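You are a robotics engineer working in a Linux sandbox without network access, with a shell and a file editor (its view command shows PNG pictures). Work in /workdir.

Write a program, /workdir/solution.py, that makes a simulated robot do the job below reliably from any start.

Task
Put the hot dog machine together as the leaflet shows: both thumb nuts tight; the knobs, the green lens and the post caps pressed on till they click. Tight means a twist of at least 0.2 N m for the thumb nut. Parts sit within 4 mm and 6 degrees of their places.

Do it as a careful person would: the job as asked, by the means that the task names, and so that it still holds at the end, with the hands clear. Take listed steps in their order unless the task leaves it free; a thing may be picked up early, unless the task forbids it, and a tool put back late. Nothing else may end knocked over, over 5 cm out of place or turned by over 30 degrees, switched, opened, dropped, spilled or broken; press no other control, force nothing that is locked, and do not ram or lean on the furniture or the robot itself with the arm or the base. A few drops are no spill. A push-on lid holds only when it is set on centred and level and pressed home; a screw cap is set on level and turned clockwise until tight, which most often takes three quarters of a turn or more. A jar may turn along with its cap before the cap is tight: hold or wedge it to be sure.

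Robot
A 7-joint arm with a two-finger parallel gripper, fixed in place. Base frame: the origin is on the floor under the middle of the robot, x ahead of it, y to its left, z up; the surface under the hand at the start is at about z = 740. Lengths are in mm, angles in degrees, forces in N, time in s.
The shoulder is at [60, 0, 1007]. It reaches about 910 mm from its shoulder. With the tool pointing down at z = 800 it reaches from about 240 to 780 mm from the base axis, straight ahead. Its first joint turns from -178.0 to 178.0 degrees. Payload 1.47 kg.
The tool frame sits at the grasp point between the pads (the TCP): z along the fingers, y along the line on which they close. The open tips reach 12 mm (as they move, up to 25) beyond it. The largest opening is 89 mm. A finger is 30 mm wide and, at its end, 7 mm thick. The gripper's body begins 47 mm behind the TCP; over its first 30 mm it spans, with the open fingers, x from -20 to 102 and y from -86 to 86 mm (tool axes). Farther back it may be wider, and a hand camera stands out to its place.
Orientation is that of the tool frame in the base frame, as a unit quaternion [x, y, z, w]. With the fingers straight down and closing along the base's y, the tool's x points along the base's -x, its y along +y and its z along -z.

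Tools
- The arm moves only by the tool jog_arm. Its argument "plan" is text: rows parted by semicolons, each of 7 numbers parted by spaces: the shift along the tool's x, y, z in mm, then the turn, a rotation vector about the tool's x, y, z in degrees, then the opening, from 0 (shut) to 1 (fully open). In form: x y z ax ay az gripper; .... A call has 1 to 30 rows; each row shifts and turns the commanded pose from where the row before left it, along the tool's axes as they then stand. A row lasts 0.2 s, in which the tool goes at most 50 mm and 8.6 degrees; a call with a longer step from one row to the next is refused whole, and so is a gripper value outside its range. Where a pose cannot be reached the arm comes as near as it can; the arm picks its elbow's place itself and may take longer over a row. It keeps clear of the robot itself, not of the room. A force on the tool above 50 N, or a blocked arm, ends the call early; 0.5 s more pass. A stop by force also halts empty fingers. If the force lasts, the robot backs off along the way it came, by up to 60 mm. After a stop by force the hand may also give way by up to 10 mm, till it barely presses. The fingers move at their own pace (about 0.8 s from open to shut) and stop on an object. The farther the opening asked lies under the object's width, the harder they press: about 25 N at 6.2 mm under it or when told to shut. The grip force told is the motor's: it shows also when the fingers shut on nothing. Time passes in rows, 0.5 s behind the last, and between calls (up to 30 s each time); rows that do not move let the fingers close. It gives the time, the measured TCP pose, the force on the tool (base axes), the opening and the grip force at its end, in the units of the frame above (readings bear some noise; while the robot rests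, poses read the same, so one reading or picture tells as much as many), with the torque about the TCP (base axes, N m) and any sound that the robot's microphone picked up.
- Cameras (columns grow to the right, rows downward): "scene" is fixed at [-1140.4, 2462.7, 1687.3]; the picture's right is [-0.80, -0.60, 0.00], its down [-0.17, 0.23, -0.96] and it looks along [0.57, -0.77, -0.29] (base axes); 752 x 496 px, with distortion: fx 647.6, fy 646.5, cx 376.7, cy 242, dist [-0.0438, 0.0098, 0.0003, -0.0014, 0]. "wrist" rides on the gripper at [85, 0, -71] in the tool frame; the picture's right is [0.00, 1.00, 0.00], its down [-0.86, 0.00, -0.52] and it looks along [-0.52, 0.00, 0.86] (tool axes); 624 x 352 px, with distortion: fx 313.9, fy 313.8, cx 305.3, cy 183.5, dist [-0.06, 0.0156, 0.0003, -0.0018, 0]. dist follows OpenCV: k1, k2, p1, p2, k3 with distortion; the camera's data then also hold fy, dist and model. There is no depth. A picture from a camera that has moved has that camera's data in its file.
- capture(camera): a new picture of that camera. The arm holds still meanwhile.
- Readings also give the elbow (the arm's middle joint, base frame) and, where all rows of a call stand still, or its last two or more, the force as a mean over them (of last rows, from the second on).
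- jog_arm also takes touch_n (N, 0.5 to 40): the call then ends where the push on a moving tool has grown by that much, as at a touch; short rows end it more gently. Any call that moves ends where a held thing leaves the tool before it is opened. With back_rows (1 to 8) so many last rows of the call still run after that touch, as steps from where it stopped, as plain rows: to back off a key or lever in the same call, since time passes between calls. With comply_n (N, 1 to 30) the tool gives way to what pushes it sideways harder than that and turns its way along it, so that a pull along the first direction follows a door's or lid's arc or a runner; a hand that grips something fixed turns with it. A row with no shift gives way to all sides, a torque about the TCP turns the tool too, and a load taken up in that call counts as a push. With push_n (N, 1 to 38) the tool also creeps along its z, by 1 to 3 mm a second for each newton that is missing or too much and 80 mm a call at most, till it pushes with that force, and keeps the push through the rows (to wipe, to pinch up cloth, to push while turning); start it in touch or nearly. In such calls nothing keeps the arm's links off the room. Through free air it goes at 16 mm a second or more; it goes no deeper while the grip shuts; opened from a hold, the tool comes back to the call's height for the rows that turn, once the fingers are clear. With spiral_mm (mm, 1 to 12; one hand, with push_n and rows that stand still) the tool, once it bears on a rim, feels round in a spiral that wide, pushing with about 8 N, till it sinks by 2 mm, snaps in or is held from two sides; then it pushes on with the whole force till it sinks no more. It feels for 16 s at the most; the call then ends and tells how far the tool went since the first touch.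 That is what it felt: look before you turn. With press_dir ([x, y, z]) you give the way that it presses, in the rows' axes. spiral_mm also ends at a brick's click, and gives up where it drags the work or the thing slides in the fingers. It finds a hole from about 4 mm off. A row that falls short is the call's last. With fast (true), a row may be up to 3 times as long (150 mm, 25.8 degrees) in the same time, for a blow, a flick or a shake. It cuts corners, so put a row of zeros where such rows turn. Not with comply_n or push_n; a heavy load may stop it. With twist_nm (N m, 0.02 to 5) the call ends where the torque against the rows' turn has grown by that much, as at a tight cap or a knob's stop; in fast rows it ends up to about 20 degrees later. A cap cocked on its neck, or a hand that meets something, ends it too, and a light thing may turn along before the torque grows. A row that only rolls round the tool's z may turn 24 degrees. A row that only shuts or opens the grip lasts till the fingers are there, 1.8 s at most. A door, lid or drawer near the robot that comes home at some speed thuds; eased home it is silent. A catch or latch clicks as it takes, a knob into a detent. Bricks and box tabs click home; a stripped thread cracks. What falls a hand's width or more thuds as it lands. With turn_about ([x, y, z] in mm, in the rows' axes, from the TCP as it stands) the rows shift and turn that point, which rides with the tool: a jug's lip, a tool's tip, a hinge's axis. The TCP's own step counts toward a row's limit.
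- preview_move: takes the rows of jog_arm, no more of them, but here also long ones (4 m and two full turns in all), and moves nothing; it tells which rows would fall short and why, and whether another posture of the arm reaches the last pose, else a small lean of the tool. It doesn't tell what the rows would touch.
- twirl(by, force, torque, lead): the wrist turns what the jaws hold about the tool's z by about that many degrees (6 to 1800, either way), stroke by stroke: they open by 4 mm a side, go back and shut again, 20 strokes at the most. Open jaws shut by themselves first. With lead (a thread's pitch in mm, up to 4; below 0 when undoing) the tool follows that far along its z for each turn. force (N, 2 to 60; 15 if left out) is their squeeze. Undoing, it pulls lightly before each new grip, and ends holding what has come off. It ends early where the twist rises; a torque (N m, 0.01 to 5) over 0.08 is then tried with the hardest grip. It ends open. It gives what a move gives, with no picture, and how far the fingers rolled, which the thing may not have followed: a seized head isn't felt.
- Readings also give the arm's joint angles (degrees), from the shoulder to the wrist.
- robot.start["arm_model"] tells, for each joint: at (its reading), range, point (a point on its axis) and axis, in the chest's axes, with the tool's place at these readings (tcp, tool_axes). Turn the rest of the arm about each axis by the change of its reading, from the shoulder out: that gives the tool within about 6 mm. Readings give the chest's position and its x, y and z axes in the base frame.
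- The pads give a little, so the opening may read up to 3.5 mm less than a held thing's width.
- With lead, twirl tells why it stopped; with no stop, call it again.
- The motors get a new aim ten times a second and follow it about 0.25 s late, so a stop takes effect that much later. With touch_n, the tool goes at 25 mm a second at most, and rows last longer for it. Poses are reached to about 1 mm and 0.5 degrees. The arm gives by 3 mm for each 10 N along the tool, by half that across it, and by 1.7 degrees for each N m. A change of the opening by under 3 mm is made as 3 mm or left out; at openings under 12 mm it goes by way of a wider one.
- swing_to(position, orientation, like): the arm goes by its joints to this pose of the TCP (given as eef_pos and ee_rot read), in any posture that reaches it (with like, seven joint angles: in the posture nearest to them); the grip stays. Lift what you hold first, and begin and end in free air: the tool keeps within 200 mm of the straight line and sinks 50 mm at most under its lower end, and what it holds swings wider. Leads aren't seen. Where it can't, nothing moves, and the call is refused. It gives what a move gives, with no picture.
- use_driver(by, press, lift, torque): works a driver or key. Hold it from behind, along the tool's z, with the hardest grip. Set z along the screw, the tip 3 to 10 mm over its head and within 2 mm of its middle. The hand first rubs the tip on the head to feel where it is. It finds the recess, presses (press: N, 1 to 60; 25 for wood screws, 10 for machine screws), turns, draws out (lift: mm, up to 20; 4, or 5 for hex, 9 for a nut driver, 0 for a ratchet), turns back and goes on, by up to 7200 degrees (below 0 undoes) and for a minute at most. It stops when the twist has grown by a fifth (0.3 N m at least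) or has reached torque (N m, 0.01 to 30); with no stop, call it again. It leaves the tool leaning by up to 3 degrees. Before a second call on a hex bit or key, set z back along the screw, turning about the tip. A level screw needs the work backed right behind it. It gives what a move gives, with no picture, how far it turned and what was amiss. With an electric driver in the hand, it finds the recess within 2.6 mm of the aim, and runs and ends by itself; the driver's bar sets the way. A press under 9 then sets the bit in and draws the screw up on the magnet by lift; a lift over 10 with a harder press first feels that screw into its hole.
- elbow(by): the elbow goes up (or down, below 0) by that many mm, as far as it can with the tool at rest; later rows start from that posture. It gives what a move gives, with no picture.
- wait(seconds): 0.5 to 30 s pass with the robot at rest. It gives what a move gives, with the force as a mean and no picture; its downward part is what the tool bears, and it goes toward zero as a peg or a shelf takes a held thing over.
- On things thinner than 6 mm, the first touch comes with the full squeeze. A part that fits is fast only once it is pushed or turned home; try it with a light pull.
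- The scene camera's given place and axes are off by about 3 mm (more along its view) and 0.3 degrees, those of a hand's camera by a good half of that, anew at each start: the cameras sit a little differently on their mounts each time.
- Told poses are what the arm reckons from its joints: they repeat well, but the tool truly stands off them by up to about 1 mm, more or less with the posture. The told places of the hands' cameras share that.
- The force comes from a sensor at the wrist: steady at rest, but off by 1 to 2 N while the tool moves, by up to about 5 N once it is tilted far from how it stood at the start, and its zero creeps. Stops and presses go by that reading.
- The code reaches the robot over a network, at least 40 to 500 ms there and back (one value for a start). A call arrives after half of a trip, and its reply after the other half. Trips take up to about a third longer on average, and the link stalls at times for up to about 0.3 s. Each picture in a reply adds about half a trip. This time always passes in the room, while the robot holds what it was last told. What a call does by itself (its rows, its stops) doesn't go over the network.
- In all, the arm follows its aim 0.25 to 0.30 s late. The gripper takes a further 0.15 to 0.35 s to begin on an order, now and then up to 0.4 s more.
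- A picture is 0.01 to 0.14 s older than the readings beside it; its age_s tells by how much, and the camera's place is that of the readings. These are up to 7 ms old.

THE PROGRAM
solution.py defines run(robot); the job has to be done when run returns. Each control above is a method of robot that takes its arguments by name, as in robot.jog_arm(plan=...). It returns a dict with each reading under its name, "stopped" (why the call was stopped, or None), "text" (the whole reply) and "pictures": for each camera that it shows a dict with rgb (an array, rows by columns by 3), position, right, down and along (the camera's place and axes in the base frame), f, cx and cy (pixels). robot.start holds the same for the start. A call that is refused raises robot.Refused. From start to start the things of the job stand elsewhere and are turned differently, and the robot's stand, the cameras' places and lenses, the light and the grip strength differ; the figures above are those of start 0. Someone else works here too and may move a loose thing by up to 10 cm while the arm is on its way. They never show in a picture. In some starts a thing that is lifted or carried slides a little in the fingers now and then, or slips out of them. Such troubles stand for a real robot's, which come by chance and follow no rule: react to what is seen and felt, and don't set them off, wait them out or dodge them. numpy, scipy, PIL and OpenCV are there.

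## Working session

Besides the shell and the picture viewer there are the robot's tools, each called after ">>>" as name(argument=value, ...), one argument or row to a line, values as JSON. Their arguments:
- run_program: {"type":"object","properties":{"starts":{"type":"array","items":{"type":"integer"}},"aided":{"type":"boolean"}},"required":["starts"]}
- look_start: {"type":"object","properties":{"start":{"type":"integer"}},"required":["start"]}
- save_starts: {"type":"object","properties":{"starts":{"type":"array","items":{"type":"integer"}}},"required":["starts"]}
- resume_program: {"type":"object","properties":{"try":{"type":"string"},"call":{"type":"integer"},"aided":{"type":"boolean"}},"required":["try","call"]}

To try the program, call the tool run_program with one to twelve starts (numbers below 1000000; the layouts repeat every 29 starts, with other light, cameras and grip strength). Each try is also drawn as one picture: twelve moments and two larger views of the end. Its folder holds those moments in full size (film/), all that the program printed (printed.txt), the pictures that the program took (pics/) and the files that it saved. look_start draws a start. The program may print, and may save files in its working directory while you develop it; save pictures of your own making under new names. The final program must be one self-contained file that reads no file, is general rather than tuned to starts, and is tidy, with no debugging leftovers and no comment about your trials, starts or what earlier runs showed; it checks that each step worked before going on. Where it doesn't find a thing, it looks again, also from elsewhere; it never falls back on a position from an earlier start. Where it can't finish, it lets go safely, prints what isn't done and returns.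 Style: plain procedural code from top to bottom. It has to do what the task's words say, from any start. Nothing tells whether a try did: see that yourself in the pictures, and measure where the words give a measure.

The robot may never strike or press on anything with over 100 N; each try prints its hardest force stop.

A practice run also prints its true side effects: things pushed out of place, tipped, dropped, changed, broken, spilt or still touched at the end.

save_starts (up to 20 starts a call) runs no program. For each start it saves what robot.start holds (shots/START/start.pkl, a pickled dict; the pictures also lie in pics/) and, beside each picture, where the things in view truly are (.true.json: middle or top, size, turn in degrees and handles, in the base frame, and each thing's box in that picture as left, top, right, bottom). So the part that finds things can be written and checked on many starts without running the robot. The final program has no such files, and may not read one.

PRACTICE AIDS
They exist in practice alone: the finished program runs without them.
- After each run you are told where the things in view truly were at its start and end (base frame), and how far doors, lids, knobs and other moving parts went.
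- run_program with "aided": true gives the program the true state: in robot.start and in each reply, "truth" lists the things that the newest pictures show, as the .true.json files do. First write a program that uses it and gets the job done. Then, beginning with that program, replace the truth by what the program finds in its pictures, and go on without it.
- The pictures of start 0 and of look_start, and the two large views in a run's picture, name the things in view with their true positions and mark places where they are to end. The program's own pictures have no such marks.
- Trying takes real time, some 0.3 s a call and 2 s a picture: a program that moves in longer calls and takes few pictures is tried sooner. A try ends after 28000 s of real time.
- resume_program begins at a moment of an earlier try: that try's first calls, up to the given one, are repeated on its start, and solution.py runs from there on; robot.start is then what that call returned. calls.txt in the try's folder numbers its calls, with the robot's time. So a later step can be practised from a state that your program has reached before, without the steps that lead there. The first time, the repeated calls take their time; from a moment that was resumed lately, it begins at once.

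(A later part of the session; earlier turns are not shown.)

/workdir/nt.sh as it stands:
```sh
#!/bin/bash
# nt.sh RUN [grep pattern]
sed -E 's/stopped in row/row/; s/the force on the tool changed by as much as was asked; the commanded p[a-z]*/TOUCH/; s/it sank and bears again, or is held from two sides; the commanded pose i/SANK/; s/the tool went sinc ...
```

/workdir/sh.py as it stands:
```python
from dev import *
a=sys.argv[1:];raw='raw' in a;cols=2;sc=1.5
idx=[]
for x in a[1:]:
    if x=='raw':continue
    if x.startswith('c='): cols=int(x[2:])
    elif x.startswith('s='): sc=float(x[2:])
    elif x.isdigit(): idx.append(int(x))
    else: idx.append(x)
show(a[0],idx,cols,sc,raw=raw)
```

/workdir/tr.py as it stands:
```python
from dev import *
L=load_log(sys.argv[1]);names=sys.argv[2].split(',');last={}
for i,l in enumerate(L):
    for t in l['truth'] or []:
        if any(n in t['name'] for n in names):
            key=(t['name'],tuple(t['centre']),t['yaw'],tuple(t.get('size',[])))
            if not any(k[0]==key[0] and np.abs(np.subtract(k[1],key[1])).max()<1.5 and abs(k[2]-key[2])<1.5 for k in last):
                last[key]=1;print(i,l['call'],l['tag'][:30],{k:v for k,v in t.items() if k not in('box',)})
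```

>>> run_program(
  starts=[0,1,3,24],
  aided=true,
)

```text
start 0: the program ran to its end; ended at 541 s after 227 calls; force stops 0; side effects: none; picture: runs/020_start0/film.png
truly, at the start (base frame, mm): hot dog machine middle [375.0, 118.0, 800.0], turned -90.0 degrees; grease tray middle [410.0, -187.0, 753.0], turned -177.0 degrees; steel roller middle [368.0, 511.0, 764.0], turned -1.0 degrees; steel roller middle [367.0, 469.0, 764.0], turned -1.0 degrees; steel roller middle [365.0, 425.0, 764.0], turned -1.0 degrees; steel roller middle [364.0, 379.0, 764.0], turned -1.0 degrees; steel roller middle [363.0, 335.0, 764.0], turned -1.0 degrees; bearing strip middle [413.0, 700.0, 754.0], turned 80.0 degrees; bearing cover middle [404.0, -323.0, 751.0], turned -86.0 degrees; guard post middle [583.0, 334.0, 823.0], turned 96.0 degrees; bearing strip middle [349.0, 600.0, 754.0], turned 88.0 degrees; bearing cover middle [380.0, -388.0, 751.0], turned -90.0 degrees; guard post middle [624.0, -38.0, 823.0], turned -84.0 degrees; guard pane middle [606.0, 148.0, 804.0], turned -84.0 degrees; thumb nut middle [558.0, -469.0, 747.0], turned 118.0 degrees; heat knob middle [671.0, -139.0, 750.0], turned 147.0 degrees
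truly, at the end (base frame, mm): hot dog machine middle [375.0, 118.0, 800.0], turned -90.0 degrees; grease tray middle [408.0, 118.0, 803.0], turned -90.0 degrees; steel roller middle [368.0, 511.0, 764.0], turned -1.0 degrees; steel roller middle [367.0, 469.0, 764.0], turned -1.0 degrees; steel roller middle [365.0, 425.0, 764.0], turned -1.0 degrees; steel roller middle [364.0, 379.0, 764.0], turned -1.0 degrees; steel roller middle [363.0, 335.0, 764.0], turned -1.0 degrees; bearing strip middle [412.0, -208.0, 746.0], turned -94.0 degrees; bearing cover middle [404.0, -323.0, 751.0], turned -86.0 degrees; guard post middle [583.0, 334.0, 823.0], turned 96.0 degrees; bearing strip middle [409.0, 253.0, 829.0], turned 90.0 degrees; bearing cover middle [380.0, -388.0, 751.0], turned -90.0 degrees; guard post middle [624.0, -38.0, 823.0], turned -84.0 degrees; guard pane middle [606.0, 148.0, 804.0], turned -84.0 degrees; heat knob middle [671.0, -139.0, 750.0], turned 147.0 degrees; lamp lens middle [467.0, 575.0, 747.0], turned -85.0 degrees
Trying again: the fingers missed the strip
find strip 0 of 1
Trying again: the strip is not where it was
Trying again: the strip is not where it was
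Trying again: the fingers missed the strip
find strip 0 of 1
find strip 0 of 1
Not done: strip
done 2 calls 226 pics 66 cpu 109

start 1: the program ran to its end; ended at 1697 s after 676 calls; force stops 0; side effects: dog cover1 is still touched; picture: runs/020_start1/film.png
truly, at the start (base frame, mm): hot dog machine middle [408.0, -46.0, 800.0], turned 94.0 degrees; grease tray middle [399.0, -339.0, 753.0], turned 1.0 degrees; steel roller middle [397.0, 368.0, 764.0], turned 1.0 degrees; steel roller middle [397.0, 326.0, 764.0], turned 1.0 degrees; steel roller middle [398.0, 282.0, 764.0], turned 1.0 degrees; steel roller middle [398.0, 236.0, 764.0], turned 1.0 degrees; steel roller middle [399.0, 192.0, 764.0], turned 1.0 degrees; bearing strip middle [350.0, 424.0, 754.0], turned -89.0 degrees; bearing cover middle [416.0, -474.0, 751.0], turned -88.0 degrees; guard post middle [591.0, 142.0, 823.0], turned 91.0 degrees; bearing strip middle [434.0, 519.0, 754.0], turned 132.0 degrees; bearing cover middle [376.0, -535.0, 751.0], turned -90.0 degrees; guard post middle [595.0, -232.0, 823.0], turned -89.0 degrees; guard pane middle [595.0, -45.0, 804.0], turned -89.0 degrees; thumb nut middle [556.0, -447.0, 747.0], turned 153.0 degrees; heat knob middle [695.0, -106.0, 750.0], turned 62.0 degrees
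truly, at the end (base frame, mm): hot dog machine middle [409.0, -46.0, 800.0], turned 95.0 degrees; grease tray middle [377.0, -49.0, 803.0], turned -86.0 degrees; steel roller middle [305.0, -54.0, 835.0], turned -86.0 degrees; steel roller middle [341.0, -51.0, 835.0], turned -85.0 degrees; steel roller middle [377.0, -48.0, 835.0], turned -85.0 degrees; steel roller middle [413.0, -45.0, 835.0], turned -85.0 degrees; steel roller middle [449.0, -42.0, 835.0], turned -85.0 degrees; bearing strip middle [366.0, 86.0, 829.0], turned -86.0 degrees; bearing cover middle [388.0, -191.0, 836.0], turned -85.0 degrees; guard post middle [591.0, 142.0, 823.0], turned 91.0 degrees; bearing cover middle [385.0, -189.0, 1070.0], turned -87.0 degrees; guard post middle [595.0, -232.0, 823.0], turned -89.0 degrees; guard pane middle [595.0, -45.0, 804.0], turned -89.0 degrees; thumb nut middle [556.0, -447.0, 747.0], turned 153.0 degrees; heat knob middle [695.0, -106.0, 750.0], turned 62.0 degrees; post cap middle [402.0, -605.0, 748.0], turned -165.0 degrees
Trying again: the roller is not where it was
Trying again: the arm was stopped on its way
find cover 0 of 1
Trying again: the cover is not where it was
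find cover 1 of 2
Trying again: the cover did not go in
find cover 1 of 2
Trying again: the cover did not go in
find cover 1 of 2
Trying again: the cover did not go in
find cover 1 of 2
Trying again: the cover did not go in
find cover 1 of 2
Trying again: the cover did not go in
find cover 1 of 2
Trying again: the cover did not go in
find cover 1 of 2
Trying again: the cover did not go in
find cover 1 of 2
Trying again: the cover did not go in
find cover 1 of 2
Trying again: the cover did not go in
find cover 1 of 2
Trying again: the cover did not go in
Not done: cover
done 8 calls 676 pics 160 cpu 141

start 3: the program ran to its end; ended at 1186 s after 547 calls; force stops 0; side effects: none; picture: runs/020_start3/film.png
truly, at the start (base frame, mm): hot dog machine middle [399.0, 1.0, 800.0], turned -89.0 degrees; grease tray middle [408.0, -282.0, 753.0], turned -1.0 degrees; steel roller middle [403.0, 416.0, 764.0], turned 1.0 degrees; steel roller middle [403.0, 374.0, 764.0], turned 1.0 degrees; steel roller middle [403.0, 330.0, 764.0], turned 1.0 degrees; steel roller middle [404.0, 284.0, 764.0], turned 1.0 degrees; steel roller middle [404.0, 240.0, 764.0], turned 1.0 degrees; bearing strip middle [354.0, 496.0, 754.0], turned 88.0 degrees; bearing cover middle [374.0, -408.0, 751.0], turned -93.0 degrees; guard post middle [572.0, 148.0, 823.0], turned 93.0 degrees; bearing strip middle [353.0, 568.0, 754.0], turned 113.0 degrees; bearing cover middle [373.0, -486.0, 751.0], turned -92.0 degrees; guard post middle [591.0, -226.0, 823.0], turned -87.0 degrees; guard pane middle [584.0, -39.0, 804.0], turned -87.0 degrees; thumb nut middle [796.0, -248.0, 747.0], turned 29.0 degrees; heat knob middle [555.0, -420.0, 750.0], turned -3.0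 degrees
truly, at the end (base frame, mm): hot dog machine middle [398.0, 1.0, 800.0], turned -89.0 degrees; grease tray middle [433.0, 2.0, 803.0], turned -90.0 degrees; steel roller middle [503.0, 4.0, 835.0], turned -89.0 degrees; steel roller middle [466.0, 4.0, 835.0], turned -89.0 degrees; steel roller middle [430.0, 3.0, 835.0], turned -89.0 degrees; steel roller middle [394.0, 3.0, 835.0], turned -89.0 degrees; steel roller middle [358.0, 3.0, 835.0], turned -89.0 degrees; bearing strip middle [432.0, -134.0, 829.0], turned 91.0 degrees; bearing cover middle [380.0, 24.0, 858.0], turned 43.0 degrees; guard post middle [572.0, 148.0, 823.0], turned 93.0 degrees; bearing cover middle [430.0, 146.0, 836.0], turned 91.0 degrees; guard post middle [591.0, -226.0, 823.0], turned -87.0 degrees; guard pane middle [584.0, -39.0, 804.0], turned -87.0 degrees; heat knob middle [555.0, -420.0, 750.0], turned -3.0 degrees; lamp lens middle [543.0, 568.0, 747.0], turned -93.0 degrees; roller rest middle [403.0, 330.0, 751.0], turned 1.0 degrees
Trying again: the fingers met something beside the tray
Trying again: the arm was stopped on its way
Trying again: the arm was stopped on its way
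find cover 0 of 1
Trying again: the cover did not go in
find cover 1 of 2
Trying again: the cover did not go in
find cover 1 of 2
Trying again: the cover did not go in
find cover 1 of 2
Trying again: the cover did not go in
find cover 1 of 2
Trying again: the arm was stopped on its way
find cover 1 of 2
Trying again: the cover is not where it was
find cover 0 of 2
find cover 1 of 2
Trying again: the cover is not where it was
find cover 0 of 2
find cover 0 of 2
Not done: cover
done 8 calls 547 pics 129 cpu 138

start 24: the program ran to its end; ended at 654 s after 314 calls; force stops 0; side effects: none; picture: runs/020_start24/film.png
truly, at the start (base frame, mm): hot dog machine middle [368.0, 196.0, 800.0], turned -95.0 degrees; grease tray middle [340.0, -87.0, 753.0], turned -4.0 degrees; steel roller middle [344.0, 604.0, 764.0], turned 3.0 degrees; steel roller middle [346.0, 562.0, 764.0], turned 3.0 degrees; steel roller middle [348.0, 518.0, 764.0], turned 3.0 degrees; steel roller middle [350.0, 472.0, 764.0], turned 3.0 degrees; steel roller middle [353.0, 428.0, 764.0], turned 3.0 degrees; bearing strip middle [395.0, 765.0, 754.0], turned -94.0 degrees; bearing cover middle [330.0, -213.0, 751.0], turned -90.0 degrees; guard post middle [592.0, 407.0, 823.0], turned 86.0 degrees; bearing strip middle [461.0, 696.0, 754.0], turned -72.0 degrees; bearing cover middle [271.0, -380.0, 751.0], turned -23.0 degrees; guard post middle [564.0, 35.0, 823.0], turned -94.0 degrees; guard pane middle [580.0, 221.0, 804.0], turned -94.0 degrees; thumb nut middle [510.0, -127.0, 747.0], turned -156.0 degrees; heat knob middle [399.0, -407.0, 750.0], turned 11.0 degrees
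truly, at the end (base frame, mm): hot dog machine middle [368.0, 196.0, 800.0], turned -95.0 degrees; grease tray middle [401.0, 192.0, 803.0], turned 84.0 degrees; steel roller middle [471.0, 186.0, 835.0], turned 85.0 degrees; steel roller middle [435.0, 190.0, 835.0], turned 85.0 degrees; steel roller middle [400.0, 193.0, 835.0], turned 85.0 degrees; steel roller middle [364.0, 196.0, 835.0], turned 85.0 degrees; steel roller middle [329.0, 199.0, 835.0], turned 85.0 degrees; bearing strip middle [387.0, 59.0, 829.0], turned -95.0 degrees; bearing cover middle [415.0, 336.0, 836.0], turned 85.0 degrees; guard post middle [592.0, 407.0, 823.0], turned 86.0 degrees; bearing cover middle [388.0, 50.0, 836.0], turned -95.0 degrees; guard post middle [564.0, 35.0, 823.0], turned -94.0 degrees; guard pane middle [580.0, 221.0, 804.0], turned -94.0 degrees; heat knob middle [399.0, -407.0, 750.0], turned 11.0 degrees; post cap middle [572.0, -375.0, 748.0], turned -115.0 degrees; thumb nut middle [399.0, -351.0, 747.0], turned 108.0 degrees
Trying again: the cover is not where it was
Trying again: the arm was stopped on its way
find cover 0 of 1
find cover 0 of 1
Not done: cover
done 9 calls 312 pics 63 cpu 113
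```

```bash
cd /workdir && ./nt.sh 020_start24 | awk '/== cover/{f=1} f' | cut -c1-200 | head -50; ./nt.sh 020_start0 | awk '/== strip/{f=1} f' | head -40
```

```text
225 481 == cover at [ 331. -219. 740.] cost 13.4 open 58 roll 38 131 lean 0 0 fit_part
229 492 fit refit cover v41 [-0.4 -0. 0. 0. 0. -0.1] q1.00
233 497 fit refit cover v42 [-0.6 0.3 0. 0. 0. 0. ] q1.00
235 500 held 41.9
238 510 fit follow_slide cover v43 [-1.1 0. -1.2 0. 0.3 0. ] q0.74
238 510 fit follow_slide cover v43 [0.5 0. 2.6 0. 0.2 0. ] q0.62
240 516 feel_down True [-0.5 0.2 0.4 0.2 0. 0. ]
245 524 feel_down True excess -1.1
246 524 == cover at [ 286. -388. 740.] cost 13.2 open 58 roll 122 -14 lean 0 0 fit_part
251 539 fit refit cover v44 [ 1.5 0.2 0. 0. 0. -0.7] q0.18
251 539 !! MISHAP the cover is not where it was tool [ 279. -384. 868.] open 89.0
260 555 find cover 1/1 [([278, -382, 740], 67)]
260 555 == cover at [ 278. -382. 740.] cost 14.4 open 58 roll 128 -14 lean 0 0 fit_part
264 568 fit refit cover v48 [ 0.7 0.3 0. 0. 0. -0. ] q0.65
268 573 fit refit cover v49 [-1. 0.1 0. 0. 0. 0.1] q0.88
270 577 held 41.9
273 585 fit follow_slide cover v50 [-1.2 0. -0.9 0. 0.5 0. ] q0.58
275 592 feel_down True [ 0.2 -0.2 0.1 -0.1 0.1 -0.1]
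279 596 . row 3: the held thing left the tool; the commanded pose is now the measured one {} F [0.0, -0.9, -0.2] M [0.11, -0.01, 0.01] open 0.0
279 597 !! MISHAP the arm was stopped on its way tool [431. 40. 882.] open 0.0
289 616 find cover 0/1 []
311 645 find cover 0/1 []
 64 169 == strip at [347. 600. 740.] cost 12.2 open 28 roll -64 -34 lean 0 0 fit_part
 69 183 fit refit strip v20 [ 2.8 -0.3 0. 0. 0. -0.2] q0.86
 73 189 fit refit strip v21 [-0.4 -0.4 0. 0. 0. 0. ] q0.78
 75 193 held 12.0
 77 199 fit follow_slide strip v22 [ 0.4 0. -3.1 0. -2.1 0. ] q0.68
 77 199 fit follow_slide strip v22 [ 0.3 -0. 0.8 0. -2. 0. ] q0.75
 79 204 feel_down True [ 0.2 0.5 -0.7 -0. 0.3 -0.1]
 84 213 feel_down True excess -0.5
 85 214 == strip at [410. 700. 740.] cost 24.5 open 31 roll -164 0 lean 15 15 do_step
 89 236 fit refit strip v23 [-3. 1.2 0. 0. 0. -0.2] q0.68
 93 243 fit refit strip v24 [-0.1 0. 0. 0. 0. 0.2] q0.51
 95 247 held 24.8
 99 268 feel_down True [-0.2 1.1 4.1 0.2 0.4 0. ]
104 279 . {'heard': 'thud'} F [-0.2, 0.0, 0.1] M [0.01, -0.03, 0.0] open 88.8
110 293 find strip 1/1 [([411, -213, 740], 174)]
110 293 == strip at [ 411. -213. 740.] cost 12.7 open 28 roll 24 3 lean 0 0 fit_part
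112 300 fit refit strip v28 [-2.5 1.5 0. 0. 0. -0. ] q0.40
116 307 fit refit strip v29 [-1.7 -0.5 0. 0. 0. 0.1] q0.39
118 311 !! MISHAP the fingers missed the strip tool [ 436. -218. 778.] open 28.0
127 331 find strip 0/1 []
149 365 find strip 1/1 [([413, -206, 740], 174)]
149 365 == strip at [ 413. -206. 740.] cost 13.6 open 28 roll 23 3 lean 0 0 fit_part
153 385 fit refit strip v42 [-0.3 -4.4 0. 0. 0. -0.3] q0.59
157 392 fit refit strip v43 [1.7 0.4 0. 0. 0. 0.5] q0.25
157 392 !! MISHAP the strip is not where it was tool [ 438. -203. 778.] open 28.0
167 413 find strip 1/1 [([411, -213, 740], 174)]
167 413 == strip at [ 411. -213. 740.] cost 14.2 open 28 roll -156 3 lean 0 0 fit_part
170 422 fit refit strip v47 [ 2.8 2.4 0. 0. 0. -0.1] q0.33
174 430 fit refit strip v48 [ 0.6 -0.5 0. 0. 0. 0. ] q0.25
174 430 !! MISHAP the strip is not where it was tool [ 432. -217. 778.] open 27.6
185 458 find strip 1/1 [([411, -213, 740], 174)]
185 458 == strip at [ 411. -213. 740.] cost 14.4 open 28 roll 24 3 lean 0 0 fit_part
187 466 fit refit strip v52 [-2.7 2. 0. 0. 0. 0.1] q0.36
191 473 fit refit strip v53 [-1.7 -0.4 0. 0. 0. -0. ] q0.37
193 477 !! MISHAP the fingers missed the strip tool [ 437. -217. 778.] open 28.0
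203 499 find strip 0/1 []
225 532 find strip 0/1 []
```

```bash
cd /workdir && ./nt.sh 020_start1 | awk '/== cover/{f=1} f' | cut -c1-200 | head -34; ./nt.sh 020_start3 'MISHAP|left the|== cover' | head -12;  ./nt.sh 020_start3 | awk '/== tray/{f=1} f' | head -8
```

```text
225 512 == cover at [ 416. -481. 740.] cost 13.8 open 58 roll 55 35 lean 0 0 fit_part
229 524 fit refit cover v42 [ 0.2 -0.7 0. 0. 0. 0.1] q0.94
233 530 fit refit cover v43 [-0.7 -0. 0. 0. 0. -0. ] q0.98
235 534 held 42.0
237 540 fit follow_slide cover v44 [ 0.1 0. -0.2 0. 0.2 -0. ] q0.89
237 540 fit follow_slide cover v44 [ 1.9 0. 3.8 -0. 0.1 -0. ] q0.82
237 540 fit follow_slide cover v44 [ 7.1 0. 7.6 -0. 0.1 0. ] q0.81
239 547 feel_down True [ 0.2 0.1 0.6 0. 0.2 -0.1]
243 551 . row 4: the held thing left the tool; the commanded pose is now the measured one {} F [-0.1, 0.1, 0.2] M [-0.04, -0.02, 0.01] open 0.0
243 553 !! MISHAP the arm was stopped on its way tool [ 433. -195. 882.] open 0.0
252 572 find cover 0/1 []
252 572 == cover at [ 376. -542. 740.] cost 13.5 open 58 roll 59 35 lean 0 0 fit_part
254 581 fit refit cover v48 [-0.1 -0.9 0. 0. 0. 0.2] q1.00
258 587 fit refit cover v49 [-0.1 -0.5 0. 0. 0. -0. ] q0.00
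258 587 !! MISHAP the cover is not where it was tool [ 376. -536. 778.] open 58.0
267 605 find cover 1/2 [([378, -451, 740], 0)]
267 605 == cover at [ 378. -451. 740.] cost 14.1 open 58 roll 54 35 lean 0 0 fit_part
270 616 fit refit cover v53 [0.4 0.1 0. 0. 0. 0.1] q1.00
274 622 fit refit cover v54 [-0.3 0. 0. 0. 0. 0. ] q1.00
276 626 held 42.0
278 630 fit follow_slide cover v55 [-0.3 0. -0.5 0. 0. 0. ] q0.78
278 630 fit follow_slide cover v55 [-0.4 0. 3.4 0. 0.1 0. ] q0.88
278 630 fit follow_slide cover v55 [ 6.6 0. 7.2 0. -0. 0. ] q0.83
280 635 feel_down True [ 0.5 0.2 22.5 0.1 -0.1 -0.2]
281 635 . {'push_n': 10, 'spiral_mm': 3} row 8: SANK {'went': [0.5, -1.7, 0.0]} F [-0.4, 0.7, 0.5] M [-0.06, -0.02, 0.02] open 42.0
281 642 push_down None [ 1.3 -1.6 22.7 0.3 -0.2 -0.2]
282 642 fit follow_slide cover v56 [-0.3 0. -0.4 -0. 0.1 0. ] q0.84
282 642 fit follow_slide cover v56 [-0.4 0. 3.5 0. 0.1 -0. ] q0.90
282 642 fit follow_slide cover v56 [ 6.6 0. 7.2 -0. 0. -0. ] q0.86
284 644 fit follow_slide cover v57 [-0.4 -0. -0.4 0. 0.2 -0. ] q0.83
284 644 fit follow_slide cover v57 [ 0.9 -0. 3.4 0. 0.3 -0. ] q0.82
284 644 fit follow_slide cover v57 [ 6.5 -0. 7.2 0. 0.2 -0. ] q0.83
286 649 feel_down True [ 0.8 -0.3 22.6 0.3 -0.1 -0.2]
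287 649 . {'push_n': 10, 'spiral_mm': 4} {'went': [-0.5, -0.9, -0.4]} F [-1.9, 9.1, 10.1] M [0.02, 0.2, -0.07] open 42.0
 56 131 !! MISHAP the fingers met something beside the tray tool [ 410. -283. 791.] open 27.5
118 263 . row 6: the held thing left the tool; the commanded pose is now the measured one {} F [-0.1, 0.1, -0.1] M [-0.02, 0.0, 0.01] open 0.0
118 265 !! MISHAP the arm was stopped on its way tool [361. 438. 829.] open 0.0
246 514 == cover at [ 374. -491. 740.] cost 13.2 open 58 roll -125 -21 lean 0 0 fit_part
268 557 . row 3: the held thing left the tool; the commanded pose is now the measured one {} F [0.2, 0.1, -0.2] M [-0.01, 0.05, 0.01] open 0.0
268 558 !! MISHAP the arm was stopped on its way tool [389. 152. 882.] open 0.0
277 576 == cover at [ 375. -414. 740.] cost 14.0 open 58 roll 49 159 lean 0 0 fit_part
307 669 !! MISHAP the cover did not go in tool [431. 139. 911.] open 42.0
322 700 == cover at [ 348. -414. 740.] cost 15.1 open 58 roll 48 159 lean 0 0 fit_part
351 771 !! MISHAP the cover did not go in tool [430. 146. 914.] open 42.0
366 802 == cover at [ 357. -417. 740.] cost 14.6 open 58 roll -132 -21 lean 0 0 fit_part
395 885 !! MISHAP the cover did not go in tool [431. 145. 915.] open 42.0
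 50 112 == tray at [ 409. -281. 740.] cost 5.5 open 28 roll 38 -90 lean 0 0 fit_part
 53 126 fit refit tray v18 [ 0.7 -1.9 0. 0. 0. -0.3] q0.56
 56 131 !! MISHAP the fingers met something beside the tray tool [ 410. -283. 791.] open 27.5
 66 149 find tray 1/1 [([361, -297, 740], 179)]
 66 149 == tray at [ 361. -297. 740.] cost 7.1 open 28 roll 43 -90 lean 0 0 fit_part
 68 156 fit refit tray v22 [-0.7 0.6 0. 0. 0. -0. ] q0.58
 72 161 fit refit tray v23 [ 1.6 -0.6 0. 0. 0. -0.1] q0.37
 74 164 held 12.0
```

```bash
cd /workdir && python3 sh.py 020_start0 24 25 26 28 raw s=1.2 c=2; python3 tr.py 020_start0 strip | cut -c1-220; sed -n 99,105p runs/020_start0/calls.txt | cut -c1-260
```

```text
0 4 look_round/find_machine  {'name': 'bearing strip', 'centre': [413.0, 700.0, 754.0], 'size': [12.0, 176.0, 28.0], 'yaw': 80.0, 'tilt': 0, 'foot_top_z': [740.0, 768.0]}
0 4 look_round/find_machine  {'name': 'bearing strip', 'centre': [349.0, 600.0, 754.0], 'size': [12.0, 176.0, 28.0], 'yaw': 88.0, 'tilt': 0, 'foot_top_z': [740.0, 768.0]}
22 77 follow_slide/lower_into strip {'name': 'bearing strip', 'centre': [408.0, 253.0, 852.0], 'size': [12.0, 176.0, 28.0], 'yaw': 90.0, 'tilt': 2, 'foot_top_z': [835.0, 870.0]}
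23 89 look_from/look_above strip {'name': 'bearing strip', 'centre': [409.0, 253.0, 829.0], 'size': [12.0, 176.0, 28.0], 'yaw': 90.0, 'tilt': 0, 'foot_top_z': [815.0, 843.0]}
25 105 look_from/look_at strip {'name': 'bearing strip', 'centre': [412.0, -208.0, 746.0], 'size': [12.0, 176.0, 28.0], 'yaw': -94.0, 'tilt': 90, 'foot_top_z': [740.0, 752.0]}
99 268.5 s jog_arm
100 270.8 s jog_arm
101 272.1 s jog_arm
102 276.9 s jog_arm
103 278.8 s swing_to
104 281.0 s jog_arm
105 281.4 s capture
```

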